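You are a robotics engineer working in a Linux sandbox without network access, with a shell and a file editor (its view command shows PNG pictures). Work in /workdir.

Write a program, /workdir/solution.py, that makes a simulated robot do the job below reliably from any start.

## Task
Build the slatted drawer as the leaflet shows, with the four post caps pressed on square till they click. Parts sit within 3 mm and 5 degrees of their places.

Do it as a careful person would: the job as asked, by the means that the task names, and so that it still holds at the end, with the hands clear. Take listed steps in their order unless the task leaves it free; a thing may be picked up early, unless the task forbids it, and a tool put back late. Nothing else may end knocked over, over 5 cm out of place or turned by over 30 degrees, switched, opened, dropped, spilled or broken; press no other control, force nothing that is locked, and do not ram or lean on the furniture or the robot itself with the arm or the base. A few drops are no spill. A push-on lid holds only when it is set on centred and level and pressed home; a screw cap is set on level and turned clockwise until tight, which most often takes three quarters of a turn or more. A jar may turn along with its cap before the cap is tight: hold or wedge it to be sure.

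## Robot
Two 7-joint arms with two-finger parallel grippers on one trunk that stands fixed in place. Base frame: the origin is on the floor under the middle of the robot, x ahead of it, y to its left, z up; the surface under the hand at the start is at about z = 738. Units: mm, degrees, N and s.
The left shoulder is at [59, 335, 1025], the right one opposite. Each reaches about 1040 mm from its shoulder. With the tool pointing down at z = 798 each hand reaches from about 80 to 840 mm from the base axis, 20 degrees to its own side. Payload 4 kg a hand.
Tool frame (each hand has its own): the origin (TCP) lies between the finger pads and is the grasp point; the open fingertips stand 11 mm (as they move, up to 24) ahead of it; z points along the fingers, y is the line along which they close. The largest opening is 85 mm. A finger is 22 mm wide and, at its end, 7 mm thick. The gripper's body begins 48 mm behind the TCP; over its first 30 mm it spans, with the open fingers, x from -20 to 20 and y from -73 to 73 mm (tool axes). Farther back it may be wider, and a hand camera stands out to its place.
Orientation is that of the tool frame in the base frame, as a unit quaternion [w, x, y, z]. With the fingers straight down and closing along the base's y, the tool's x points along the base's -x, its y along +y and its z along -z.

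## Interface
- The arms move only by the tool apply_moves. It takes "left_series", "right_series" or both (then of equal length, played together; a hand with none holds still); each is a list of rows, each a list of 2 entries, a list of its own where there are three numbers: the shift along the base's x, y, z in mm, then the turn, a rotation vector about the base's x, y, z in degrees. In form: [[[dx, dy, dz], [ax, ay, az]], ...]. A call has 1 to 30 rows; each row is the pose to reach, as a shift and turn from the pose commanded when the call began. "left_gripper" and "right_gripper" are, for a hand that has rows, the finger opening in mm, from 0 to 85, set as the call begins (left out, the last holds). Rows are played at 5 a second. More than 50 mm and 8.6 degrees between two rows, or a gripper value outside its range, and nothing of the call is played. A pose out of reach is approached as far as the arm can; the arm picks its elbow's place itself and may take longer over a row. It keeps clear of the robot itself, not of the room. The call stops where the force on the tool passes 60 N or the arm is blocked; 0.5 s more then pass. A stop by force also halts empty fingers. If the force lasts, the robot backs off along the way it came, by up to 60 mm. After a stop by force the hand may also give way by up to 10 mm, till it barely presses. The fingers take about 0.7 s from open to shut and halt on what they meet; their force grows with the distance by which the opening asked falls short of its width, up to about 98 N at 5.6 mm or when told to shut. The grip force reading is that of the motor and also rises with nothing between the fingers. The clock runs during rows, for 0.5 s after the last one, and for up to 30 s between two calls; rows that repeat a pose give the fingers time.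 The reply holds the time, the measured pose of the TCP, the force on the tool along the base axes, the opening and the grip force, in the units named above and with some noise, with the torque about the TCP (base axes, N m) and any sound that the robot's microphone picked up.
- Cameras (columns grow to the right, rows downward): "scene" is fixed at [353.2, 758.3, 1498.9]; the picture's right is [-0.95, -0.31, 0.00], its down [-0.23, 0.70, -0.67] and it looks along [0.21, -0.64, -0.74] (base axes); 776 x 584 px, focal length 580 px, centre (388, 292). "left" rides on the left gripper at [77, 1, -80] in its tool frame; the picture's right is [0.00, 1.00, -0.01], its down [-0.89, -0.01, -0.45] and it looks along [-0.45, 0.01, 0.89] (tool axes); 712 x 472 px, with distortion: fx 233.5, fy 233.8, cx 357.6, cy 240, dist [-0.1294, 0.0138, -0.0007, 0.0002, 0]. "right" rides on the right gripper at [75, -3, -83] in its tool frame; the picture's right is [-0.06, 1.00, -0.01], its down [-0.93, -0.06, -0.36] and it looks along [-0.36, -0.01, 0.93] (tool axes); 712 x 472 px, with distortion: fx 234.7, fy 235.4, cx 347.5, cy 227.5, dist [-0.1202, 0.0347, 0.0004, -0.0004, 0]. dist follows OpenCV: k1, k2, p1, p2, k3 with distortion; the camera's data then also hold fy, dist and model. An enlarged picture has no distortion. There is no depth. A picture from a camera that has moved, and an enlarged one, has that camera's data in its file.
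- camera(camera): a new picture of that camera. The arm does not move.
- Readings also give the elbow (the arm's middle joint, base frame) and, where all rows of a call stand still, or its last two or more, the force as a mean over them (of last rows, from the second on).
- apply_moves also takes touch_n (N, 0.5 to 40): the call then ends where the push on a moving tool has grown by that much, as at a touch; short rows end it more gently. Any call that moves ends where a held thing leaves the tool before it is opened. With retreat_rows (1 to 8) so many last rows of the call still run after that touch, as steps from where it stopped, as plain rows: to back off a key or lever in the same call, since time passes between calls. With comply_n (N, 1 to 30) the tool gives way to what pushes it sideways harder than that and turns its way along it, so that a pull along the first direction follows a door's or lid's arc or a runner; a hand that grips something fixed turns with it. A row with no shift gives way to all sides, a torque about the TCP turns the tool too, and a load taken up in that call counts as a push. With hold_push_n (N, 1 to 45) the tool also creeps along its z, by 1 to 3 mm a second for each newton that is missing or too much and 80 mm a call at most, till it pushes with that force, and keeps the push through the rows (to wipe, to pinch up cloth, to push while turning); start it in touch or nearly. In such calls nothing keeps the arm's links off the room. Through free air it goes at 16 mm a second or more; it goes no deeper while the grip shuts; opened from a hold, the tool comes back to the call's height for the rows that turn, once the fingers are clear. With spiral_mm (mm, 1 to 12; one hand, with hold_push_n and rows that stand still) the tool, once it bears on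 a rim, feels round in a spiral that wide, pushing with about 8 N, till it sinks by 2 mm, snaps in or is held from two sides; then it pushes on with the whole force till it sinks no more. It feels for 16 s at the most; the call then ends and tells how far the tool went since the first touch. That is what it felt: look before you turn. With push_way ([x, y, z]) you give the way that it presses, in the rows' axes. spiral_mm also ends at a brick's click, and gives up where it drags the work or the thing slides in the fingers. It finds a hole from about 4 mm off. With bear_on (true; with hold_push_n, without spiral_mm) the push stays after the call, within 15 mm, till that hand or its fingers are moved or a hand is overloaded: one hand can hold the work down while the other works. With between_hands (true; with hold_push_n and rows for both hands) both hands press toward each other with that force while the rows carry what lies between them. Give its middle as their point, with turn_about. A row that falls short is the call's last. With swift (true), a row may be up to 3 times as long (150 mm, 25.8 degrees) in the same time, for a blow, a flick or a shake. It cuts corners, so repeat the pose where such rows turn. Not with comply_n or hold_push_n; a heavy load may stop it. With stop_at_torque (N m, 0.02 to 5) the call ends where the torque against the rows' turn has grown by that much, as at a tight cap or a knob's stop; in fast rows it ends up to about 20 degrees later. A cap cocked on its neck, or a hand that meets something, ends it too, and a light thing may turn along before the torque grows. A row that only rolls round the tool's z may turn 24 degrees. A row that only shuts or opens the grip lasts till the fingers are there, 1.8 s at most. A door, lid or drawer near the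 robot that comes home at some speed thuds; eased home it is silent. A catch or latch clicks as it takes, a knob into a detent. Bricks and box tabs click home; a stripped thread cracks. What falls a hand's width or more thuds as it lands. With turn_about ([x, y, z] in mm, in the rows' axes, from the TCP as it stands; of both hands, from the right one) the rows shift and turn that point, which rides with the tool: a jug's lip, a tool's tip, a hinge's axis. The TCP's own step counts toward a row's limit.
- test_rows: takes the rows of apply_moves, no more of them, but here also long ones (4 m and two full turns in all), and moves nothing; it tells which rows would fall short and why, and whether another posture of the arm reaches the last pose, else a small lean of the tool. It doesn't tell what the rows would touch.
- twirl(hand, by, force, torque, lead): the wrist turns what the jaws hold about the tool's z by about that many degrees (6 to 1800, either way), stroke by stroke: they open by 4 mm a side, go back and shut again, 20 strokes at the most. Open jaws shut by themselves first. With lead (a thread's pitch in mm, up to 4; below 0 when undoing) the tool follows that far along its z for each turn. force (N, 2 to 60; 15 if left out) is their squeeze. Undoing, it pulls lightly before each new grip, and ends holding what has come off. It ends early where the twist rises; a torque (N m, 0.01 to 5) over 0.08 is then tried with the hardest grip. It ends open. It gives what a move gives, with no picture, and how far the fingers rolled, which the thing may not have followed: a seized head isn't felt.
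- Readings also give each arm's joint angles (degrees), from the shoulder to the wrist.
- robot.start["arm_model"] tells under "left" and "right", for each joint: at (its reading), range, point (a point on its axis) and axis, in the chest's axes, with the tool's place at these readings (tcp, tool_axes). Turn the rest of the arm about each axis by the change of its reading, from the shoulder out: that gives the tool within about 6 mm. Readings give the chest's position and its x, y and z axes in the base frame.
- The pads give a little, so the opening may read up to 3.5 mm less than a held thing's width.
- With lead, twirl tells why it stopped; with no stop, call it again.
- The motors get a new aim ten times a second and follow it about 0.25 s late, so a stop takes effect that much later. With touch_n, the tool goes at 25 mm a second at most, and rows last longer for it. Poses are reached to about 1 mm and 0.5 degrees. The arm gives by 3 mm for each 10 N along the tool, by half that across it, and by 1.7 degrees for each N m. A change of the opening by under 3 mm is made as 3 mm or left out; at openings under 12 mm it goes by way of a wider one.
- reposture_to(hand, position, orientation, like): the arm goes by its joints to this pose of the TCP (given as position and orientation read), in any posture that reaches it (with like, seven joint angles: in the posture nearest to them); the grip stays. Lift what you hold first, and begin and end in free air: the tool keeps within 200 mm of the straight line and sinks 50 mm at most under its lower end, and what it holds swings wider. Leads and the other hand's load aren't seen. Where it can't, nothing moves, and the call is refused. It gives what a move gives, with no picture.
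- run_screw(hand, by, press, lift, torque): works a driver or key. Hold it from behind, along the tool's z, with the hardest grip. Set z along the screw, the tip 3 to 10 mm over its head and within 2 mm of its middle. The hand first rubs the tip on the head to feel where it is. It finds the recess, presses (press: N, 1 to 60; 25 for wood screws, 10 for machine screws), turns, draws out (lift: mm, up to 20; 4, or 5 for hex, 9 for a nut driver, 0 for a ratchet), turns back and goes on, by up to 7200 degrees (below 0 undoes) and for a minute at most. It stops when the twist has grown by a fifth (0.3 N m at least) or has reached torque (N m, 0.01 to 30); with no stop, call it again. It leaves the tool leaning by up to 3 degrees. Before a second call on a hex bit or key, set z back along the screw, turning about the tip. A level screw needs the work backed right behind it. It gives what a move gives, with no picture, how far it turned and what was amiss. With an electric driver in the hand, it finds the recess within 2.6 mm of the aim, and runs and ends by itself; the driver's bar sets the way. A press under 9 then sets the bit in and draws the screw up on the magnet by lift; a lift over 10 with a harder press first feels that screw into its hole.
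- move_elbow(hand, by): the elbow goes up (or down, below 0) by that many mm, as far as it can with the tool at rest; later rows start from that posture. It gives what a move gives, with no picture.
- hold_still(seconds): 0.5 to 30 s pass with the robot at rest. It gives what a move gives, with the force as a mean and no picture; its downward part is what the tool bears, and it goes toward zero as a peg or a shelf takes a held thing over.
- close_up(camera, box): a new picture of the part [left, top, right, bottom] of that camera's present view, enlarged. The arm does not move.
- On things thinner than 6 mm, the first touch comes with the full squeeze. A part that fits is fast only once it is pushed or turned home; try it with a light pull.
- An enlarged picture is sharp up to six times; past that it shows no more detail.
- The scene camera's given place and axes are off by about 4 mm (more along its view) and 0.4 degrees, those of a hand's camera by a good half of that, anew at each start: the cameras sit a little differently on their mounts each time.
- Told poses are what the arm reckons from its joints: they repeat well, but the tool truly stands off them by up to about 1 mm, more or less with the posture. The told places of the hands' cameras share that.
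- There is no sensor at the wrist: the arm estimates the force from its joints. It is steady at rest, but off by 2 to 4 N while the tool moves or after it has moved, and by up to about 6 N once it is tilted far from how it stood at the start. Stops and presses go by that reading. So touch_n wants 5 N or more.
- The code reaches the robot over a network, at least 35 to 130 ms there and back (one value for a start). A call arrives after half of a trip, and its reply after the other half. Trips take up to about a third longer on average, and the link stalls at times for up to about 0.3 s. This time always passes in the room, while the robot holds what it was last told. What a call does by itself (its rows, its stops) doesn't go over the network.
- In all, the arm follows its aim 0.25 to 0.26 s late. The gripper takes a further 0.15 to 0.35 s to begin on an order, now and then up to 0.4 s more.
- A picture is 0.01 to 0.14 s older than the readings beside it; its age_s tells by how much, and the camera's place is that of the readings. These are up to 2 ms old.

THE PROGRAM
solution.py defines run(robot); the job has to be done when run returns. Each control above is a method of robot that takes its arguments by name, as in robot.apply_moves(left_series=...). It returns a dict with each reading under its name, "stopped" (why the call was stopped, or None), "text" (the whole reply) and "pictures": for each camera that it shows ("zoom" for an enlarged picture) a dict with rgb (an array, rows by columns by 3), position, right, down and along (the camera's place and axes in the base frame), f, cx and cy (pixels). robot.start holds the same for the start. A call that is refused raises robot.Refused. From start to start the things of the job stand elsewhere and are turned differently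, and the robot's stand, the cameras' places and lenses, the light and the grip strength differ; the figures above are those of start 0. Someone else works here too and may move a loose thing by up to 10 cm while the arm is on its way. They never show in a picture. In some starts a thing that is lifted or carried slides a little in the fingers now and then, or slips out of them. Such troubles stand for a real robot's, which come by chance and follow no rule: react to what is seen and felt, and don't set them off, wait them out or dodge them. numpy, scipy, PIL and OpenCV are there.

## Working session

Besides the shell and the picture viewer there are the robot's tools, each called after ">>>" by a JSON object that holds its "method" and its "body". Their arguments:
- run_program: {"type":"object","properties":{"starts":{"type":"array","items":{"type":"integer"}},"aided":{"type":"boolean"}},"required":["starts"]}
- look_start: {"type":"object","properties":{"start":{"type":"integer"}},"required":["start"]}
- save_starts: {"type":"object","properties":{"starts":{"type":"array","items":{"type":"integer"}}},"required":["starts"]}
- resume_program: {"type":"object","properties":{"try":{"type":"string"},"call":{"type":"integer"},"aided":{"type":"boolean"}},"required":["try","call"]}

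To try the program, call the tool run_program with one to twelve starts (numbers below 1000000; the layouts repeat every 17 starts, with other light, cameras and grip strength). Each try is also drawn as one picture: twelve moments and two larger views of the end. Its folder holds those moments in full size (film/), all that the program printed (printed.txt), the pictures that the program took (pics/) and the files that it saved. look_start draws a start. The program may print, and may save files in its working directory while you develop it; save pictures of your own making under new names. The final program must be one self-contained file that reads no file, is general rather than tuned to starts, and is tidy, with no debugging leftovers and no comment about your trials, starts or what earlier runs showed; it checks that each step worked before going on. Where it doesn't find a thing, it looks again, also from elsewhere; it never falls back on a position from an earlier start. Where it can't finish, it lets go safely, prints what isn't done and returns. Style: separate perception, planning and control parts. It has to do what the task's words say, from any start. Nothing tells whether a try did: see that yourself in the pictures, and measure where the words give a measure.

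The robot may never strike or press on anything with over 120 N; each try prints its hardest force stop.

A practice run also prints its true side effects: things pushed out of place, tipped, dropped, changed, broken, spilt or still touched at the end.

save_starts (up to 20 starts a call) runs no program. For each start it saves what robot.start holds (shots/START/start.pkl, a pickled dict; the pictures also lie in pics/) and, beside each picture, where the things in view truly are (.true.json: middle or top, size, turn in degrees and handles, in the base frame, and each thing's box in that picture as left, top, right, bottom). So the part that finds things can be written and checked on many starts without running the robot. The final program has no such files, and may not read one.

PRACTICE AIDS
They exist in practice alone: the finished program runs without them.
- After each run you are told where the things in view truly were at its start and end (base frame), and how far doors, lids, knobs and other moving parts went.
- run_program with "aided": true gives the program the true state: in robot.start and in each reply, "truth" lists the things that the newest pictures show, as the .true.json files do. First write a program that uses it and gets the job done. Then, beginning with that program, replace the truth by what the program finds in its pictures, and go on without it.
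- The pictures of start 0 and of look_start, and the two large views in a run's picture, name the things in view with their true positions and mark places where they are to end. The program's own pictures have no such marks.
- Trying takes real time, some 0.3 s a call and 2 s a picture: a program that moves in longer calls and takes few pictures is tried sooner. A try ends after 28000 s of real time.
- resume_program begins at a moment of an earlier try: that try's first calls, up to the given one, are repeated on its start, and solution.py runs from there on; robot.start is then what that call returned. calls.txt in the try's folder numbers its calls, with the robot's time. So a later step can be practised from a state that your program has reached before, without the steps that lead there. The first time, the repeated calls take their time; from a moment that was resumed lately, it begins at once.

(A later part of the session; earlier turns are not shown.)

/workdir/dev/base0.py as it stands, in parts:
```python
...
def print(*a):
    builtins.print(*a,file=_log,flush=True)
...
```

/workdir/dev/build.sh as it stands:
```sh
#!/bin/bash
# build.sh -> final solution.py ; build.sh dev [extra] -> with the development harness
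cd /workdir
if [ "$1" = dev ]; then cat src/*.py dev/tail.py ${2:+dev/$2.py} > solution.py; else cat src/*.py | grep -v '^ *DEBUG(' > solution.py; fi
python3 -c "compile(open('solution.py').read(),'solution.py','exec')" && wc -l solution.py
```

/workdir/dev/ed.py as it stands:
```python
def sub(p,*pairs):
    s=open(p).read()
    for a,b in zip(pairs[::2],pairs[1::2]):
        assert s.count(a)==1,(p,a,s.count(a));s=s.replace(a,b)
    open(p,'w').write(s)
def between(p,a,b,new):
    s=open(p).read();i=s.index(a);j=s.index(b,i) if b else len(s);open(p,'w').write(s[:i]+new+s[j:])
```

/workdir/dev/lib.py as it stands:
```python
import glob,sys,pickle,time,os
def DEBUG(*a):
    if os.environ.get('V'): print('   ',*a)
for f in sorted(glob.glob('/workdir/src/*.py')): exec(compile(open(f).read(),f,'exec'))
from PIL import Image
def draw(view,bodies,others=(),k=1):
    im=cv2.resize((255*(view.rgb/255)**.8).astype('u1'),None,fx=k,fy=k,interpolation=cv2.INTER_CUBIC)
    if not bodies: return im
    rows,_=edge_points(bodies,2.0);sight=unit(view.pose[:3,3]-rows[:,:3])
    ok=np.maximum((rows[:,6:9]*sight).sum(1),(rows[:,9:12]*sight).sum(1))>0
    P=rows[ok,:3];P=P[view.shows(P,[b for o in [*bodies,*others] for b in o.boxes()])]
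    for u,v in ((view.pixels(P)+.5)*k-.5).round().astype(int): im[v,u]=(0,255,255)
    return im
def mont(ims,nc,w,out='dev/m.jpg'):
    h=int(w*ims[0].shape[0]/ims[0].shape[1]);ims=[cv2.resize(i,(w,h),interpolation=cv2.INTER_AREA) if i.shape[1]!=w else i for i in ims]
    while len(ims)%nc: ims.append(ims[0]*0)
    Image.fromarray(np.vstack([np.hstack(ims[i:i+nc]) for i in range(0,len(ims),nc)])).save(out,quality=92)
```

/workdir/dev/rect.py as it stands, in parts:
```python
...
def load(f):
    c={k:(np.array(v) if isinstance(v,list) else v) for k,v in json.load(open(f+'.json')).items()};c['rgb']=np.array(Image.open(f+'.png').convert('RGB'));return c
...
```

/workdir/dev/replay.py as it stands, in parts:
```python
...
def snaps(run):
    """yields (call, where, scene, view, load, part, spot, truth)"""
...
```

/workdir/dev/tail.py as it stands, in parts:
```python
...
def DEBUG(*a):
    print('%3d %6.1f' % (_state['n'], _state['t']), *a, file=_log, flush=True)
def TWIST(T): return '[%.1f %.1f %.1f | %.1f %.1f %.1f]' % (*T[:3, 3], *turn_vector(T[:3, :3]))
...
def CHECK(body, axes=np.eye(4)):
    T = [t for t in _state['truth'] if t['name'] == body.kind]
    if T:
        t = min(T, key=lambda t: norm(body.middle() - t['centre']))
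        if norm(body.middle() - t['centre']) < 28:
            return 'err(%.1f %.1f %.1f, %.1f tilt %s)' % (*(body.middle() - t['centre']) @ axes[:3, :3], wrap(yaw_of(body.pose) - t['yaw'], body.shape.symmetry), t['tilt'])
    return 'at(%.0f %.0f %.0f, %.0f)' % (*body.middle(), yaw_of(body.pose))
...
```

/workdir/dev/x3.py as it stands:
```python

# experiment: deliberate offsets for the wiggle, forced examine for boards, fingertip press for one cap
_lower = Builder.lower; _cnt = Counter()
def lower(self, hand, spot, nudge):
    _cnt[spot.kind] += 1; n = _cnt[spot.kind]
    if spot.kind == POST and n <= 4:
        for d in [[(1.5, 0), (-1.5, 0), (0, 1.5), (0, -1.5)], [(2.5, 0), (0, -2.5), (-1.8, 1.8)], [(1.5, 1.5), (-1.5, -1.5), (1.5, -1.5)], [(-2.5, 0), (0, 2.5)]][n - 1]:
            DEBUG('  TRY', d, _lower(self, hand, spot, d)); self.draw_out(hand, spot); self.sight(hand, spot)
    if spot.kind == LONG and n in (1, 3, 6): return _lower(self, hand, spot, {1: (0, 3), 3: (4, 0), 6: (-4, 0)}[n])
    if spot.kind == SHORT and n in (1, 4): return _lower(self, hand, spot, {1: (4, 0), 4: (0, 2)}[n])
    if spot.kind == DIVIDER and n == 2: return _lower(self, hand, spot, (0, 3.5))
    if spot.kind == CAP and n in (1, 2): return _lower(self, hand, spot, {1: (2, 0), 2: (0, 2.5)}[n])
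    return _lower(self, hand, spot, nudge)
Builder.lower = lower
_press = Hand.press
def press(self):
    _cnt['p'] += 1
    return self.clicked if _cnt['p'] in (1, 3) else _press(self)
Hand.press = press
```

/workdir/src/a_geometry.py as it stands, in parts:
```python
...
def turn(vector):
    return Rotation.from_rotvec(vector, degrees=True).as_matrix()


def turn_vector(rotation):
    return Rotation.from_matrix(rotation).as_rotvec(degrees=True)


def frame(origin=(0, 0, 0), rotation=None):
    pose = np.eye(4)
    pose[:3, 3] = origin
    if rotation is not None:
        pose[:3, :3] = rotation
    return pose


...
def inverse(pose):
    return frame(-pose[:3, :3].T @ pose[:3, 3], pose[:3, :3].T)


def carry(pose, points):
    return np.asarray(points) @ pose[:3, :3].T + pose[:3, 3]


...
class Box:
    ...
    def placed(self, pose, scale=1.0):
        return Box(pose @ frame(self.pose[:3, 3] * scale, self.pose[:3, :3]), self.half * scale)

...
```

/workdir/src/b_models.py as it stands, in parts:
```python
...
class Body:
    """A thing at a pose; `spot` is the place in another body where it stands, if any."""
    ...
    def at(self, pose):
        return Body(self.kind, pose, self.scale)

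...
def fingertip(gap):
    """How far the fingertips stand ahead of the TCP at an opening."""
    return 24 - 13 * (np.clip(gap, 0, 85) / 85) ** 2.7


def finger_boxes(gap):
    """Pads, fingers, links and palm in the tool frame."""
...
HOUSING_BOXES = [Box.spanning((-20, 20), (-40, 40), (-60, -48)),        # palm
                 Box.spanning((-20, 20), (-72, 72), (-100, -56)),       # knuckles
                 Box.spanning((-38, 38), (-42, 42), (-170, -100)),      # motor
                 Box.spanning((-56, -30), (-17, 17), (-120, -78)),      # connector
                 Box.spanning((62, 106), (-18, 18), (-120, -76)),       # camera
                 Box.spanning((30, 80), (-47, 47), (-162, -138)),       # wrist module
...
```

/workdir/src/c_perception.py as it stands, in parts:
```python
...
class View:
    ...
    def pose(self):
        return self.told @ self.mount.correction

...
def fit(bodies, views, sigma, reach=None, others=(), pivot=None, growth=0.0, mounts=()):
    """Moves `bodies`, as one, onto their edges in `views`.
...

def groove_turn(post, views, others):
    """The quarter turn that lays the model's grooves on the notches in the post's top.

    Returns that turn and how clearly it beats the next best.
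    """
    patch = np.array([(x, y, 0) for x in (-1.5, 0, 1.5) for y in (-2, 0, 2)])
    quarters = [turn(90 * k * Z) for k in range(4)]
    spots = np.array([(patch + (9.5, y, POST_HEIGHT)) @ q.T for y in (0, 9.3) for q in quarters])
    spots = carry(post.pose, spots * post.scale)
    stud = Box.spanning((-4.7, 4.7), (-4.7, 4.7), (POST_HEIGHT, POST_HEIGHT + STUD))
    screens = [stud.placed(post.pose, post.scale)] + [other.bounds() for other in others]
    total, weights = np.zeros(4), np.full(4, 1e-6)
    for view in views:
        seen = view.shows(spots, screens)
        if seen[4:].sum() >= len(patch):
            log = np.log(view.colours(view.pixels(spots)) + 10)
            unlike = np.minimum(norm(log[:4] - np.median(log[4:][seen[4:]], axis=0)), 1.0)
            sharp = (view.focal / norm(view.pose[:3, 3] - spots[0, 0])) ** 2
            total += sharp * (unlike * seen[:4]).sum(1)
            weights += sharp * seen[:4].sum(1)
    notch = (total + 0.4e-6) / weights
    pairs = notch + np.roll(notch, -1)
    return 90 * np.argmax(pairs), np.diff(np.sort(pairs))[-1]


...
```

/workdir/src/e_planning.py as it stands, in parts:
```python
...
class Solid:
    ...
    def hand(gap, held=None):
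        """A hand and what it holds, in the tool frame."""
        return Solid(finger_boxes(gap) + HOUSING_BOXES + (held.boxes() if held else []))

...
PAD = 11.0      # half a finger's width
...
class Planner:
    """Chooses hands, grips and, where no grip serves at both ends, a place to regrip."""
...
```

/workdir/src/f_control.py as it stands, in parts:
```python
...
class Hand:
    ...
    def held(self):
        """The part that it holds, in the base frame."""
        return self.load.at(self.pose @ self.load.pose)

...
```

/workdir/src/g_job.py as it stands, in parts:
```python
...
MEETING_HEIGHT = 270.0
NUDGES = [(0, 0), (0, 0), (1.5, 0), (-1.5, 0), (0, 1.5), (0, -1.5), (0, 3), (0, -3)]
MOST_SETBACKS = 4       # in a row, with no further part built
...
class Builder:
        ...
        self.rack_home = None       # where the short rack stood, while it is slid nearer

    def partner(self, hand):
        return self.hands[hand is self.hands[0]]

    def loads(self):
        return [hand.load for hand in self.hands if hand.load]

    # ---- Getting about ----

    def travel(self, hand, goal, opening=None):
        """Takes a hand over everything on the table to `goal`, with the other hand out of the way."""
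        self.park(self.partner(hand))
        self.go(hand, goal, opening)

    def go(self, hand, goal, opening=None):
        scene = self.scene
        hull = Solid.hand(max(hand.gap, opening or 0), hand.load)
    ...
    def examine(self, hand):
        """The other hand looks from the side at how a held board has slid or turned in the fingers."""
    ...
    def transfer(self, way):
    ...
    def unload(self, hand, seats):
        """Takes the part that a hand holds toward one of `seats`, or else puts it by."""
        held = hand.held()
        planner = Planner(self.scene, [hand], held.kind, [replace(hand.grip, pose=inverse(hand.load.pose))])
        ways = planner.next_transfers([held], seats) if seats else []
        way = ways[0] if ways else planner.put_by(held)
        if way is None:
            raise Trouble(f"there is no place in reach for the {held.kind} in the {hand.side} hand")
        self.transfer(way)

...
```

>>> {"method": "run_program", "body": {"starts": [2,4,13], "aided": true}}

```text
start 2: the program ran to its end; ended at 486 s after 243 calls; force stops 0; side effects: sd short is still touched; picture: runs/012_start2/film.png
truly, at the start (base frame, mm): drawer bottom middle [443.0, 229.0, 745.0], turned -73.0 degrees; corner post middle [592.0, 51.0, 802.0], turned 178.0 degrees; corner post middle [594.0, -11.0, 802.0], turned 6.0 degrees; corner post middle [597.0, -73.0, 802.0], turned 2.0 degrees; corner post middle [599.0, -135.0, 802.0], turned 92.0 degrees; long slat middle [313.0, 510.0, 772.0], turned 89.0 degrees; long slat middle [350.0, 510.0, 772.0], turned 89.0 degrees; long slat middle [386.0, 509.0, 772.0], turned 89.0 degrees; long slat middle [422.0, 509.0, 772.0], turned 89.0 degrees; short slat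 middle [542.0, 537.0, 772.0], turned -47.0 degrees; short slat middle [568.0, 562.0, 772.0], turned 134.0 degrees; short slat middle [594.0, 588.0, 772.0], turned 134.0 degrees; short slat middle [621.0, 613.0, 772.0], turned 134.0 degrees; divider middle [647.0, 638.0, 799.0], turned 134.0 degrees; post cap middle [660.0, 174.0, 742.0], turned 105.0 degrees; post cap middle [747.0, -44.0, 742.0], turned -153.0 degrees
truly, at the end (base frame, mm): drawer bottom middle [446.0, 231.0, 745.0], turned -73.0 degrees; corner post middle [338.0, 327.0, 800.0], turned -72.0 degrees; corner post middle [553.0, 134.0, 800.0], turned 106.0 degrees; corner post middle [482.0, 370.0, 800.0], turned -164.0 degrees; corner post middle [410.0, 91.0, 800.0], turned 17.0 degrees; long slat middle [313.0, 510.0, 772.0], turned 89.0 degrees; long slat middle [350.0, 510.0, 772.0], turned 89.0 degrees; long slat middle [386.0, 509.0, 772.0], turned 89.0 degrees; long slat middle [422.0, 509.0, 772.0], turned 89.0 degrees; short slat middle [520.0, -12.0, 992.0], turned 26.0 degrees; short slat middle [568.0, 562.0, 772.0], turned 134.0 degrees; short slat middle [594.0, 587.0, 772.0], turned 134.0 degrees; short slat middle [621.0, 612.0, 772.0], turned 134.0 degrees; divider middle [647.0, 637.0, 799.0], turned 134.0 degrees; post cap middle [660.0, 174.0, 742.0], turned 105.0 degrees; post cap middle [747.0, -44.0, 742.0], turned -153.0 degrees
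~~~~~~~~~~~^^^^^^^^^^^^
  File "solution.py", line 1745, in insert
    self.examine(hand)
    ~~~~~~~~~~~~^^^^^^
  File "solution.py", line 1702, in examine
    motion = slide_in_fingers(held, hand.pads()[:3, 3], views)
             ^^^^^^^^^^^^^^^^
NameError: name 'slide_in_fingers' is not defined

start 4: the program ran to its end; ended at 384 s after 204 calls; force stops 0; side effects: sd short is still touched; picture: runs/012_start4/film.png
truly, at the start (base frame, mm): drawer bottom middle [390.0, -53.0, 752.0], turned -92.0 degrees; corner post middle [492.0, -258.0, 809.0], turned -13.0 degrees; corner post middle [478.0, -318.0, 809.0], turned -103.0 degrees; corner post middle [464.0, -377.0, 809.0], turned 171.0 degrees; corner post middle [449.0, -437.0, 809.0], turned -16.0 degrees; long slat middle [319.0, 236.0, 779.0], turned 85.0 degrees; long slat middle [355.0, 233.0, 779.0], turned 85.0 degrees; long slat middle [391.0, 230.0, 779.0], turned -95.0 degrees; long slat middle [427.0, 226.0, 779.0], turned 85.0 degrees; short slat middle [519.0, 246.0, 779.0], turned 82.0 degrees; short slat middle [554.0, 241.0, 779.0], turned 82.0 degrees; short slat middle [590.0, 235.0, 779.0], turned 82.0 degrees; short slat middle [626.0, 230.0, 779.0], turned 82.0 degrees; divider middle [661.0, 225.0, 806.0], turned 82.0 degrees; post cap middle [302.0, -359.0, 750.0], turned 94.0 degrees; post cap middle [257.0, -265.0, 750.0], turned -178.0 degrees
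truly, at the end (base frame, mm): drawer bottom middle [390.0, -55.0, 752.0], turned -92.0 degrees; corner post middle [312.0, -175.0, 807.0], turned -2.0 degrees; corner post middle [320.0, 69.0, 807.0], turned -92.0 degrees; corner post middle [468.0, 65.0, 807.0], turned 178.0 degrees; corner post middle [461.0, -179.0, 807.0], turned 90.0 degrees; long slat middle [319.0, 236.0, 779.0], turned 85.0 degrees; long slat middle [355.0, 233.0, 779.0], turned 85.0 degrees; long slat middle [391.0, 230.0, 779.0], turned -95.0 degrees; long slat middle [427.0, 226.0, 779.0], turned 85.0 degrees; short slat middle [520.0, -14.0, 998.0], turned -164.0 degrees; short slat middle [554.0, 241.0, 779.0], turned 82.0 degrees; short slat middle [590.0, 236.0, 779.0], turned 82.0 degrees; short slat middle [625.0, 230.0, 779.0], turned 82.0 degrees; divider middle [661.0, 225.0, 806.0], turned 82.0 degrees; post cap middle [302.0, -359.0, 750.0], turned 94.0 degrees; post cap middle [257.0, -265.0, 750.0], turned -178.0 degrees
~~~~~~~~~~~^^^^^^^^^^^^
  File "solution.py", line 1745, in insert
    self.examine(hand)
    ~~~~~~~~~~~~^^^^^^
  File "solution.py", line 1702, in examine
    motion = slide_in_fingers(held, hand.pads()[:3, 3], views)
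             ^^^^^^^^^^^^^^^^
NameError: name 'slide_in_fingers' is not defined

start 13: the program ran to its end; ended at 462 s after 232 calls; force stops 0; side effects: sd long is still touched; picture: runs/012_start13/film.png
truly, at the start (base frame, mm): drawer bottom middle [593.0, -23.0, 758.0], turned 71.0 degrees; corner post middle [566.0, -225.0, 809.0], turned -27.0 degrees; corner post middle [544.0, -276.0, 809.0], turned 162.0 degrees; corner post middle [522.0, -326.0, 809.0], turned -20.0 degrees; corner post middle [500.0, -377.0, 809.0], turned 152.0 degrees; long slat middle [507.0, 300.0, 782.0], turned 78.0 degrees; long slat middle [539.0, 293.0, 782.0], turned -101.0 degrees; long slat middle [570.0, 287.0, 782.0], turned 78.0 degrees; long slat middle [602.0, 280.0, 782.0], turned 78.0 degrees; short slat middle [732.0, 251.0, 782.0], turned -101.0 degrees; short slat middle [764.0, 245.0, 782.0], turned 79.0 degrees; short slat middle [795.0, 239.0, 782.0], turned 79.0 degrees; short slat middle [827.0, 232.0, 782.0], turned 79.0 degrees; divider middle [859.0, 226.0, 806.0], turned 79.0 degrees; post cap middle [658.0, -217.0, 756.0], turned -154.0 degrees; post cap middle [487.0, -449.0, 756.0], turned -122.0 degrees
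truly, at the end (base frame, mm): drawer bottom middle [597.0, -27.0, 758.0], turned 70.0 degrees; corner post middle [498.0, -107.0, 807.0], turned -19.0 degrees; corner post middle [623.0, -152.0, 807.0], turned 70.0 degrees; corner post middle [572.0, 99.0, 807.0], turned -110.0 degrees; corner post middle [697.0, 54.0, 807.0], turned 160.0 degrees; long slat middle [483.0, 10.0, 1009.0], turned 15.0 degrees; long slat middle [539.0, 293.0, 782.0], turned -101.0 degrees; long slat middle [570.0, 287.0, 782.0], turned 78.0 degrees; long slat middle [602.0, 280.0, 782.0], turned 78.0 degrees; short slat middle [670.0, 298.0, 782.0], turned -133.0 degrees; short slat middle [693.0, 276.0, 782.0], turned 48.0 degrees; short slat middle [717.0, 255.0, 782.0], turned 48.0 degrees; short slat middle [741.0, 233.0, 782.0], turned 48.0 degrees; divider middle [765.0, 211.0, 806.0], turned 48.0 degrees; post cap middle [658.0, -217.0, 756.0], turned -154.0 degrees; post cap middle [487.0, -449.0, 756.0], turned -122.0 degrees
~~~~~~~~~~~^^^^^^^^^^^^
  File "solution.py", line 1745, in insert
    self.examine(hand)
    ~~~~~~~~~~~~^^^^^^
  File "solution.py", line 1702, in examine
    motion = slide_in_fingers(held, hand.pads()[:3, 3], views)
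             ^^^^^^^^^^^^^^^^
NameError: name 'slide_in_fingers' is not defined
```

```bash
cd /workdir && cat > dev/names.py <<'E'
# undefined globals / attributes never defined / unused definitions
import ast,builtins,symtable,re,sys,glob
src=''.join(open(f).read() for f in sorted(glob.glob('/workdir/src/*.py')))
final='\n'.join(l for l in src.split('\n') if not re.match(r' *DEBUG\(',l))
top=symtable.symtable(final,'s','exec');known={s.get_name() for s in top.get_symbols() if s.is_assigned() or s.is_imported() or s.is_namespace()}|set(dir(builtins))
def walk(t):
    for s in t.get_symbols():
        if s.is_global() and s.is_referenced() and s.get_name() not in known: print('UNDEFINED',s.get_name(),'in',t.get_name())
    for c in t.get_children(): walk(c)
walk(top)
tree=ast.parse(final)
defs={n.name for n in ast.walk(tree) if isinstance(n,(ast.FunctionDef,ast.ClassDef))}|{n.attr for n in ast.walk(tree) if isinstance(n,ast.Attribute) and isinstance(n.ctx,ast.Store)}|{n.id for n in ast.walk(tree) if isinstance(n,ast.Name) and isinstance(n.ctx,ast.Store)}
for n in ast.walk(tree):
    if isinstance(n,ast.Attribute) and n.attr not in defs and ast.unparse(n.value).split('.')[-1] in ('self','scene','hand','other','planner','arm','part','giver','taker','grip','way','spot','seat'): print('NO ATTRIBUTE',ast.unparse(n))
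used={n.attr for n in ast.walk(tree) if isinstance(n,ast.Attribute) and isinstance(n.ctx,ast.Load)}|{n.id for n in ast.walk(tree) if isinstance(n,ast.Name) and isinstance(n.ctx,ast.Load)}
un=sorted(defs-used-{'run','_','__init__'})
if un: print('unused',un)
E
sed -i 's|^python3 -c|python3 dev/names.py; python3 -c|' dev/build.sh
python3 - <<'E'
exec(open('dev/ed.py').read())
sub('src/c_perception.py','def groove_turn(','''def slide_in_fingers(board, pads, views):
    """The motion by which a held board has sunk and swung about the `pads`, seen from the side."""
    pivot, guesses = frame(pads, board.pose[:3, :3]), []
    for swing in (0, 8, -8, 16, -16, 24, -24):
        start = frame(rotation=turn(swing * Y))
        guess = board.at(pivot @ start @ inverse(pivot) @ board.pose)
        result = fit([guess], views, (2, 2, 8, 1, 6, 1), (4, 0, 18, 0, 4, 0), (), pivot)
        guesses.append((result.support, inverse(pivot) @ result.motion @ pivot @ start))
    support, local = max(guesses, key=lambda guess: guess[0])
    DEBUG("  side view", np.round([guess[0] for guess in guesses], 2), TWIST(local))
    if support < 0.5:
        return np.eye(4)
    swing = turn_vector(local[:3, :3])[1]
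    # What is left of the other shifts and turns is the two arms' disagreement.
    kept = frame(local[:3, 3] * (X + Z), turn(swing * Y)) if abs(swing) > 1.2 else frame(local[:3, 3] * Z)
    return pivot @ kept @ inverse(pivot)


def groove_turn(''')
E
dev/build.sh dev x3; for r in runs/012*; do grep -E "TRY|sunk|TROUBLE|!" $r/log.txt | sed -E 's/.*sunk.* to ([-0-9.]+) .*/\1/; s/.*TRY (.*)/\1;/' | tr '\n' ' '; echo; done
cat > dev/t15.py <<'E'
exec(open('/workdir/dev/replay.py').read())
ims=[];_log=sys.stdout
for run in [r[5:] for p in sys.argv[1:] for r in sorted(glob.glob('runs/'+p))]:
    for s in snaps(run):
        if s.where[0]=='examine':
            c,l,tool,gap=s.raw['hands']['left' if s.side=='right' else 'right'];held=Body(l[0],tool@l[1],s.S.scale)
            v=s.mk();v.blinds+=[b.placed(tool) for b in finger_boxes(gap)+HOUSING_BOXES]
            m=slide_in_fingers(held,carry(tool,(fingertip(gap)-PAD)*Z),[v]);b=held.at(m@held.pose);print(run,CHECK(b));ims.append(cv2.resize(draw(v,[b]),(712,475)))
mont(ims,3,530)
E
OMP_NUM_THREADS=1 python3 dev/t15.py '012*'
```

```text
UNDEFINED self in top
2054 solution.py
  3   10.7    ! reposture_to  10.3 9.9 -1.4 (1.5, 0) True; 11.5 11.5 -1.7 (-1.5, 0) True; 11.1 11.1 -2.5 (0, 1.5) True; -1.8 (0, -1.5) True; -1.5 11.5 11.5 11.2 11.2 11.2 (2.5, 0) False; 10.1 10.4 -1.5 (0, -2.5) True; 11.7 11.7 11.7 11.5 11.8 (-1.8, 1.8) False; 9.3 -1.9 -0.6 (1.5, 1.5) True; 12.3 11.9 10.6 -1.1 (-1.5, -1.5) True; 11.6 11.4 10.8 -1.3 (1.5, -1.5) True; -1.0 12.1 12.1 12.1 11.9 11.9 (-2.5, 0) False; -1.4 (0, 2.5) True; -1.5 85.8 85.7 85.7 
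11.2 11.4 -2.0 (1.5, 0) True; -1.8 (-1.5, 0) True; -1.8 (0, 1.5) True; 12.4 11.7 -1.9 (0, -1.5) True; -1.9 15.6 15.6 15.5 15.8 15.7 (2.5, 0) False; 11.4 11.5 11.3 -1.6 (0, -2.5) True; 12.6 12.9 12.4 11.8 11.5 (-1.8, 1.8) False; 12.0 12.0 -1.4 13.2 13.2 13.2 13.2 13.2 (1.5, 1.5) False; -1.8 (-1.5, -1.5) True; 13.2 13.2 13.2 13.2 13.0 (1.5, -1.5) False; 11.9 12.1 -1.9 13.6 13.6 -1.6 (-2.5, 0) True; 13.2 13.2 13.2 13.2 13.2 (0, 2.5) False; -2.0 104.5 104.4 27.9 27.9 
  3   10.3    ! reposture_to  -1.1 (1.5, 0) True; -1.2 (-1.5, 0) True; -1.4 (0, 1.5) True; 13.6 13.6 -1.2 (0, -1.5) True; -1.7 13.6 13.6 13.6 13.3 13.4 (2.5, 0) False; -1.2 (0, -2.5) True; 13.3 13.4 13.2 -1.6 (-1.8, 1.8) True; 11.2 -1.5 13.2 -1.2 (1.5, 1.5) True; -1.7 (-1.5, -1.5) True; -1.5 (1.5, -1.5) True; -1.7 14.2 14.2 14.2 14.3 14.2 (-2.5, 0) False; -0.5 (0, 2.5) True; -0.5 94.9 94.7 20.7 20.4 
232    0.0   side view [0.95 0.95 0.94 0.26 0.24 0.2  0.16] [0.1 0.3 1.7 | 0.2 0.5 -0.2]
012_start13 err(0.7 0.2 0.6, -0.2 tilt 49)
243    0.0   side view [0.22 0.34 0.17 0.38 0.15 0.94 0.15] [6.3 1.4 4.6 | -0.1 35.2 1.0]
012_start2 err(-0.3 -0.1 0.5, 0.6 tilt 54)
204    0.0   side view [0.4  0.35 0.29 0.91 0.25 0.91 0.35] [3.3 0.0 2.3 | 0.5 22.0 0.7]
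012_start4 err(0.2 -0.7 0.7, 0.1 tilt 49)
```

View /workdir/dev/m.jpg

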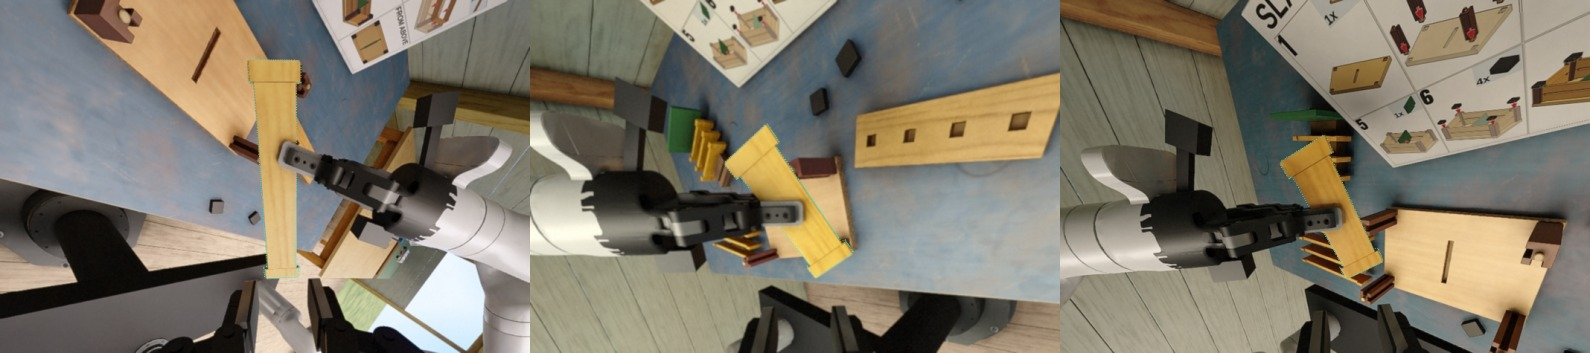

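```bash
cd /workdir && python3 - <<'E'
exec(open('dev/ed.py').read())
sub('dev/names.py',"s.get_name() not in known:","s.get_name() not in known|{'self'}:")
sub('src/c_perception.py','for swing in (0, 8, -8, 16, -16, 24, -24):','for swing in range(-40, 41, 8):')
sub('src/g_job.py','(0, 3), (0, -3)]','(3, 0), (-3, 0), (0, 3), (0, -3)]','''                self.examine(hand)
''','''                self.examine(hand)
            if not np.isfinite(self.load_planner(hand).transfer(hand.held(), spot).cost):
                break
''','''        held = hand.held()
        planner = Planner(self.scene, [hand], held.kind, [replace(hand.grip, pose=inverse(hand.load.pose))])
''','''        held, planner = hand.held(), self.load_planner(hand)
''','''    # ---- Getting about ----
''','''    def load_planner(self, hand):
        return Planner(self.scene, [hand], hand.load.kind, [replace(hand.grip, pose=inverse(hand.load.pose))])

    # ---- Getting about ----
''')
sub('dev/x3.py','n <= 4:','n <= 0:')
E
dev/build.sh dev x3
```

```text
2058 solution.py
```

>>> {"method": "run_program", "body": {"starts": [2,4,13], "aided": true}}

```text
start 2: the program ran to its end; ended at 429 s after 249 calls; force stops 0; side effects: sd short is still touched; picture: runs/013_start2/film.png
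truly, at the start (base frame, mm): drawer bottom middle [443.0, 229.0, 745.0], turned -73.0 degrees; corner post middle [592.0, 51.0, 802.0], turned 178.0 degrees; corner post middle [594.0, -11.0, 802.0], turned 6.0 degrees; corner post middle [597.0, -73.0, 802.0], turned 2.0 degrees; corner post middle [599.0, -135.0, 802.0], turned 92.0 degrees; long slat middle [313.0, 510.0, 772.0], turned 89.0 degrees; long slat middle [350.0, 510.0, 772.0], turned 89.0 degrees; long slat middle [386.0, 509.0, 772.0], turned 89.0 degrees; long slat middle [422.0, 509.0, 772.0], turned 89.0 degrees; short slat middle [542.0, 537.0, 772.0], turned -47.0 degrees; short slat middle [568.0, 562.0, 772.0], turned 134.0 degrees; short slat middle [594.0, 588.0, 772.0], turned 134.0 degrees; short slat middle [621.0, 613.0, 772.0], turned 134.0 degrees; divider middle [647.0, 638.0, 799.0], turned 134.0 degrees; post cap middle [660.0, 174.0, 742.0], turned 105.0 degrees; post cap middle [747.0, -44.0, 742.0], turned -153.0 degrees
truly, at the end (base frame, mm): drawer bottom middle [444.0, 231.0, 745.0], turned -73.0 degrees; corner post middle [336.0, 326.0, 800.0], turned -71.0 degrees; corner post middle [553.0, 135.0, 800.0], turned 107.0 degrees; corner post middle [479.0, 371.0, 800.0], turned -163.0 degrees; corner post middle [410.0, 90.0, 800.0], turned 18.0 degrees; long slat middle [313.0, 510.0, 772.0], turned 89.0 degrees; long slat middle [350.0, 510.0, 772.0], turned 89.0 degrees; long slat middle [386.0, 509.0, 772.0], turned 89.0 degrees; long slat middle [422.0, 509.0, 772.0], turned 89.0 degrees; short slat middle [541.0, 537.0, 772.0], turned -47.0 degrees; short slat middle [440.0, 521.0, 1053.0], turned 90.0 degrees; short slat middle [594.0, 587.0, 772.0],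 turned 134.0 degrees; short slat middle [620.0, 612.0, 772.0], turned 134.0 degrees; divider middle [647.0, 637.0, 799.0], turned 134.0 degrees; post cap middle [660.0, 174.0, 742.0], turned 105.0 degrees; post cap middle [747.0, -44.0, 742.0], turned -153.0 degrees
Not done: there is no place in reach for the short slat in the left hand. Not in place: 1 x divider, 4 x long slat, 4 x short slat, 4 x post cap

start 4: the program ran to its end; ended at 895 s after 443 calls; force stops 0; side effects: none; picture: runs/013_start4/film.png
truly, at the start (base frame, mm): drawer bottom middle [390.0, -53.0, 752.0], turned -92.0 degrees; corner post middle [492.0, -258.0, 809.0], turned -13.0 degrees; corner post middle [478.0, -318.0, 809.0], turned -103.0 degrees; corner post middle [464.0, -377.0, 809.0], turned 171.0 degrees; corner post middle [449.0, -437.0, 809.0], turned -16.0 degrees; long slat middle [319.0, 236.0, 779.0], turned 85.0 degrees; long slat middle [355.0, 233.0, 779.0], turned 85.0 degrees; long slat middle [391.0, 230.0, 779.0], turned -95.0 degrees; long slat middle [427.0, 226.0, 779.0], turned 85.0 degrees; short slat middle [519.0, 246.0, 779.0], turned 82.0 degrees; short slat middle [554.0, 241.0, 779.0], turned 82.0 degrees; short slat middle [590.0, 235.0, 779.0], turned 82.0 degrees; short slat middle [626.0, 230.0, 779.0], turned 82.0 degrees; divider middle [661.0, 225.0, 806.0], turned 82.0 degrees; post cap middle [302.0, -359.0, 750.0], turned 94.0 degrees; post cap middle [257.0, -265.0, 750.0], turned -178.0 degrees
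truly, at the end (base frame, mm): drawer bottom middle [392.0, -52.0, 752.0], turned -92.0 degrees; corner post middle [312.0, -171.0, 807.0], turned -2.0 degrees; corner post middle [322.0, 73.0, 807.0], turned -93.0 degrees; corner post middle [471.0, 67.0, 807.0], turned 178.0 degrees; corner post middle [461.0, -177.0, 807.0], turned 88.0 degrees; long slat middle [466.0, -55.0, 786.0], turned 88.0 degrees; long slat middle [317.0, -49.0, 786.0], turned 88.0 degrees; long slat middle [317.0, -49.0, 833.0], turned -92.0 degrees; long slat middle [466.0, -56.0, 833.0], turned 88.0 degrees; short slat middle [386.0, -174.0, 786.0], turned 178.0 degrees; short slat middle [396.0, 70.0, 786.0], turned 177.0 degrees; short slat middle [397.0, 69.0, 833.0], turned 178.0 degrees; short slat middle [386.0, -174.0, 833.0], turned 178.0 degrees; divider middle [392.0, -52.0, 795.0], turned 178.0 degrees; post cap middle [322.0, 73.0, 865.0], turned 87.0 degrees; post cap middle [312.0, -171.0, 866.0], turned -93.0 degrees
The drawer is built, and all four caps have clicked.

start 13: the program ran to its end; ended at 970 s after 472 calls; force stops 0; side effects: none; picture: runs/013_start13/film.png
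truly, at the start (base frame, mm): drawer bottom middle [593.0, -23.0, 758.0], turned 71.0 degrees; corner post middle [566.0, -225.0, 809.0], turned -27.0 degrees; corner post middle [544.0, -276.0, 809.0], turned 162.0 degrees; corner post middle [522.0, -326.0, 809.0], turned -20.0 degrees; corner post middle [500.0, -377.0, 809.0], turned 152.0 degrees; long slat middle [507.0, 300.0, 782.0], turned 78.0 degrees; long slat middle [539.0, 293.0, 782.0], turned -101.0 degrees; long slat middle [570.0, 287.0, 782.0], turned 78.0 degrees; long slat middle [602.0, 280.0, 782.0], turned 78.0 degrees; short slat middle [732.0, 251.0, 782.0], turned -101.0 degrees; short slat middle [764.0, 245.0, 782.0], turned 79.0 degrees; short slat middle [795.0, 239.0, 782.0], turned 79.0 degrees; short slat middle [827.0, 232.0, 782.0], turned 79.0 degrees; divider middle [859.0, 226.0, 806.0], turned 79.0 degrees; post cap middle [658.0, -217.0, 756.0], turned -154.0 degrees; post cap middle [487.0, -449.0, 756.0], turned -122.0 degrees
truly, at the end (base frame, mm): drawer bottom middle [593.0, -24.0, 758.0], turned 72.0 degrees; corner post middle [495.0, -107.0, 807.0], turned -18.0 degrees; corner post middle [622.0, -149.0, 807.0], turned 72.0 degrees; corner post middle [564.0, 101.0, 807.0], turned -110.0 degrees; corner post middle [691.0, 59.0, 807.0], turned 161.0 degrees; long slat middle [657.0, -45.0, 788.0], turned -108.0 degrees; long slat middle [530.0, -3.0, 831.0], turned -108.0 degrees; long slat middle [656.0, -45.0, 831.0], turned 72.0 degrees; long slat middle [530.0, -2.0, 788.0], turned -108.0 degrees; short slat middle [559.0, -128.0, 788.0], turned 162.0 degrees; short slat middle [628.0, 80.0, 788.0], turned -18.0 degrees; short slat middle [559.0,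 -128.0, 831.0], turned -18.0 degrees; short slat middle [627.0, 80.0, 831.0], turned -18.0 degrees; divider middle [593.0, -24.0, 796.0], turned 162.0 degrees; post cap middle [623.0, -149.0, 861.0], turned -108.0 degrees; post cap middle [564.0, 101.0, 861.0], turned -19.0 degrees
The drawer is built, and all four caps have clicked.
```

```bash
cd /workdir; for r in runs/013*; do echo $r; grep -E "TROUBLE|!|side view|pressed|END|Error" $r/log.txt | cut -c1-170; done
```

```text
runs/013_start13
  3   10.7    ! reposture_to 
140  280.4   side view [0.1  0.16 0.26 0.27 0.97 0.97 0.97 0.29 0.22 0.23 0.18] [-0.3 -0.4 1.7 | 0.1 0.4 1.3]
167  337.7   side view [0.18 0.22 0.26 0.81 0.98 0.99 0.98 0.23 0.23 0.19 0.12] [-0.7 0.3 1.6 | -0.2 -3.1 1.4]
167  337.7 TROUBLE a short slat does not go in
187  369.1    ! reposture_to 
245  484.1   side view [0.23 0.97 0.97 0.97 0.27 0.24 0.3  0.25 0.11 0.09 0.16] [-3.0 0.5 3.1 | -0.5 -24.7 1.2]
325  648.8   side view [0.17 0.17 0.14 0.2  0.19 0.36 0.99 0.99 0.36 0.24 0.14] [1.5 -0.1 0.8 | 0.3 13.1 1.1]
360  728.0   side view [0.12 0.17 0.16 0.23 0.91 0.91 0.87 0.2  0.18 0.13 0.1 ] [0.4 0.4 0.9 | -0.5 -0.7 -0.1]
407  828.4   pressed 12 False [ 1.7 -0.8  0.4] [0.2, -0.5, 1.9] True
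409  832.2    ! apply_moves heard: snap
409  832.2   pressed 20 True [ 2.6 -1.  -1.5] [0.8, 0.4, 2.5] True
440  894.2   pressed 12 False [ 0.5 -0.1 -0. ] [0.9, 1.2, 2.4] True
442  897.5    ! apply_moves heard: snap
442  897.5   pressed 20 True [ 1.6 -0.6 -1.3] [-1.0, 0.9, 2.5] True
448  907.8    ! apply_moves heard: snap
452  919.9    ! apply_moves heard: snap
472  969.6 END cpu 47 n=15 worst shift 1.8 corner post yaw 2 corner post tilt 0 corner post
runs/013_start2
145  303.9   side view [0.13 0.15 0.16 0.11 0.18 0.27 0.25 0.36 0.19 0.86 0.6 ] [6.7 1.2 4.6 | 0.5 37.6 0.8]
145  303.9 TROUBLE a short slat does not go in
180  348.0 TROUBLE there is no place in reach for the short slat in the left hand
214  388.0 TROUBLE there is no place in reach for the short slat in the left hand
248  425.8 TROUBLE there is no place in reach for the short slat in the left hand
249  429.4 END cpu 29 n=15 worst shift 454.0 divider yaw 73 short slat tilt 37 short slat
runs/013_start4
  3   10.3    ! reposture_to 
131  250.6   side view [0.22 0.22 0.18 0.32 0.97 0.97 0.97 0.27 0.22 0.2  0.22] [0.6 0.4 0.9 | 0.1 0.2 -0.8]
159  317.2   side view [0.22 0.19 0.24 0.31 0.97 0.99 0.26 0.27 0.24 0.15 0.2 ] [0.3 -0.6 3.9 | 0.1 -5.9 -1.1]
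188  385.0   side view [0.27 0.32 0.22 0.31 0.36 0.36 0.31 0.93 0.96 0.96 0.35] [2.6 0.3 -0.1 | 0.5 24.9 0.7]
254  522.9   side view [0.2  0.18 0.34 0.98 0.97 0.33 0.31 0.19 0.25 0.21 0.28] [-2.1 -0.7 -0.0 | -0.0 -12.6 0.5]
307  636.5   side view [0.32 0.33 0.2  0.23 1.   0.99 0.99 0.98 0.18 0.15 0.16] [-0.2 -1.9 -9.0 | 0.6 -0.0 0.8]
348  728.0    ! apply_moves heard: snap
348  728.0   pressed 12 True [ 2.6  0.3 -0.8] [2.4, 1.9, 0.5] True
354  735.9 TROUBLE a post cap is not where it was seen
412  823.9   pressed 12 False [1.  0.4 0. ] [-1.7, -0.8, 3.2] True
414  826.6    ! apply_moves heard: snap
414  826.6   pressed 20 True [ 0.1  0.7 -1.4] [-2.2, -1.0, 1.8] True
421  842.5    ! apply_moves heard: snap
424  849.4    ! apply_moves heard: snap
443  894.7 END cpu 48 n=15 worst shift 2.0 corner post yaw 1 corner post tilt 0 corner post
```

```bash
cd /workdir && awk '$1>=290 && $1<=316' runs/013_start4/log.txt | cut -c1-170; awk '$1>=350 && $1<=358' runs/013_start4/log.txt | cut -c1-170;  awk '$1>=150 && $1<=205' runs/013_start13/log.txt | grep -v confirm | cut -c1-170; ls -l --time-style=full-iso runs/013_start4/log.txt solution.py; grep -h confirm runs/013*/log.txt | sed -E 's/.*confirm ([a-z ]+) ([0-9.]+) ([0-9.]+) ([0-9.]+) ([0-9.]+).*/\2 \3 \4 \5 \1/' > /tmp/c; sort -n /tmp/c | head -5; sort -k3 -n -r /tmp/c | head -4; sort -k4 -n -r /tmp/c | head -4; dev/build.sh dev
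```

```text
290  596.7   track short rack 0.95 0.91 [-0.3 0.1 -0.3 | 0.0 -0.0 -0.1] [0.1 0.1 0.2] 
290  596.7   pinpoint divider 0.98 0.98 [0.0 -0.2 -0.0 | 0.0 0.0 -0.3] [0.3 0.1] err(0.1 -0.5 -0.8, 0.3 tilt 0) 
293  601.9   gripped 8.4 8.5 37.0
296  608.4   track drawer bottom 0.83 0.78 [0.2 -0.4 -2.9 | 0.2 0.1 -0.0] [0.1 0.1 0.1] 
299  618.0   sunk divider (0, 3.5) [1.2] to 22.8 [ 0.7 -0.7] [1.8, 0.5, 1.4]
300  619.2   sunk divider (0, 3.5) [1.2] to 22.7 [ 0.6 -0.2] [1.3, 0.4, 1.8]
302  624.2   sunk divider (0, 3.5) [] to 22.5 [ 0.6 -0.2] [-0.4, 0.0, 2.0]
307  636.5   side view [0.32 0.33 0.2  0.23 1.   0.99 0.99 0.98 0.18 0.15 0.16] [-0.2 -1.9 -9.0 | 0.6 -0.0 0.8]
307  636.5   examine 0.0 [0.0 -6.4 -6.3 | 0.0 0.0 0.0]  err(-0.4 -0.1 0.1, 0.2 tilt 45)
310  643.1   track drawer bottom 0.84 0.82 [-0.7 0.2 -2.7 | 0.1 0.1 -0.0] [0.1 0.1 0.1] 
313  654.0   sunk divider (0, 0) [1.2] to 1.3 [0.2 0. ] [1.4, 0.3, 3.6]
316  657.3   track drawer bottom 0.79 0.78 [-0.0 0.0 -1.8 | -0.1 -0.1 0.0] [0.  0.1 0.1] 
316  657.3   confirm divider 1.0 1.0 0.9 0.2 err(-0.1 -0.3 -0.4, 0.1 tilt 0) 
316  657.3 TRANSFER post cap right tilt -30 cost 17.7 seat [116. -71.  92.]
352  731.7   track drawer bottom 0.91 0.9 [-1.2 -0.8 -1.1 | 0.0 0.1 0.5] [0.1 0.1 0.2] 
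352  731.7   confirm post cap 0.95 0.9 1.8 1.0 err(-0.1 -0.4 0.7, 0.7 tilt 0) 
352  731.7 TRANSFER post cap left tilt 0 cost 3.9 seat [-116.   71.   92.]
354  735.9   track post cap 0.04 0.03 [-5.3 4.1 0.0 | -0.0 -0.0 0.2] [1.  1.4 0.7] 
354  735.9 TROUBLE a post cap is not where it was seen
151  306.0   track short rack 0.88 0.75 [0.2 -0.4 -0.7 | -0.1 0.0 0.0] [0.1 0.1 0.1] 
151  306.0   pinpoint short slat 0.97 0.97 [-0.1 -0.1 0.0 | -0.0 0.0 0.0] [0.3 0.1] err(-0.0 -1.1 -0.3, -0.2 tilt 0) 
154  311.5   gripped 7.8 7.6 31.5
157  317.6   track drawer bottom 0.92 0.9 [-0.0 0.0 -0.1 | -0.2 0.0 -0.1] [0.1 0.1 0.2] 
159  321.4   sunk short slat (4, 0) [1.2] to 85.1 [ 0.4 -0.3] [-0.9, 0.0, 2.6]
160  322.9   sunk short slat (4, 0) [1.2] to 84.4 [ 1.1 -0.4] [1.4, 0.6, 2.5]
162  328.2   sunk short slat (4, 0) [] to 83.3 [ 1.2 -0.6] [0.9, 0.0, 1.2]
167  337.7   side view [0.18 0.22 0.26 0.81 0.98 0.99 0.98 0.23 0.23 0.19 0.12] [-0.7 0.3 1.6 | -0.2 -3.1 1.4]
167  337.7   examine 0.0 [-0.1 1.1 1.1 | 0.0 -2.2 2.2]  err(-0.6 0.4 1.3, 0.1 tilt 45)
167  337.7 TROUBLE a short slat does not go in
187  369.1    ! reposture_to 
203  386.6   track drawer bottom 0.93 0.93 [0.1 0.8 -1.9 | 0.2 0.3 0.1] [0.1 0.1 0.1] 
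203  386.6   track post holder 0.9 0.88 [-0.2 -0.3 1.0 | -0.0 0.0 -0.0] [0.2 0.1 0.3] 
203  386.6   track long rack 0.92 0.92 [-0.6 0.1 0.1 | -0.0 0.0 0.0] [0.2 0.1 0.2] 
203  386.6   track short rack 0.93 0.93 [-0.4 0.2 -0.2 | -0.0 -0.0 -0.1] [0.2 0.1 0.2] 
203  386.6   track post cap 0.99 0.99 [-0.4 -0.2 0.1 | 0.0 0.0 -0.2] [0.2 0.2 0.3] 
203  386.6   track post cap 0.97 0.96 [-0.4 -0.1 0.2 | 0.0 -0.0 -0.1] [0.2 0.2 0.4] 
203  386.6   track post cap 0.99 0.98 [0.2 -0.0 0.1 | -0.0 0.0 0.0] [0.3 0.2 0.3] 
203  386.6   track post cap 0.99 0.97 [-0.5 -0.2 -0.1 | 0.0 -0.0 -0.5] [0.4 0.2 0.5] 
203  386.6 stock 
203  386.6 TRANSFER short slat left tilt -3 cost 0.6 seat [116.   0.   0.]
-rw-r--r-- 1 agent agent  24762 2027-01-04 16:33:47.861233737 +0000 runs/013_start4/log.txt
-rw-r--r-- 1 agent agent 100042 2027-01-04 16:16:51.401196587 +0000 solution.py
0.73 0.62 2.3 0.9 corner post
0.79 0.76 1.8 0.7 corner post
0.8 0.74 2.0 0.8 corner post
0.8 0.79 1.7 0.3 corner post
0.82 0.81 4.0 0.6 corner post
0.84 0.83 6.3 0.3 short slat
0.82 0.81 4.0 0.6 corner post
0.89 0.88 3.5 0.7 corner post
0.89 0.88 3.4 0.4 corner post
0.96 0.36 1.6 2.3 long slat
0.97 0.8 0.7 1.9 long slat
0.89 0.78 0.3 1.8 post cap
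0.99 0.97 0.2 1.7 short slat
2039 solution.py
```

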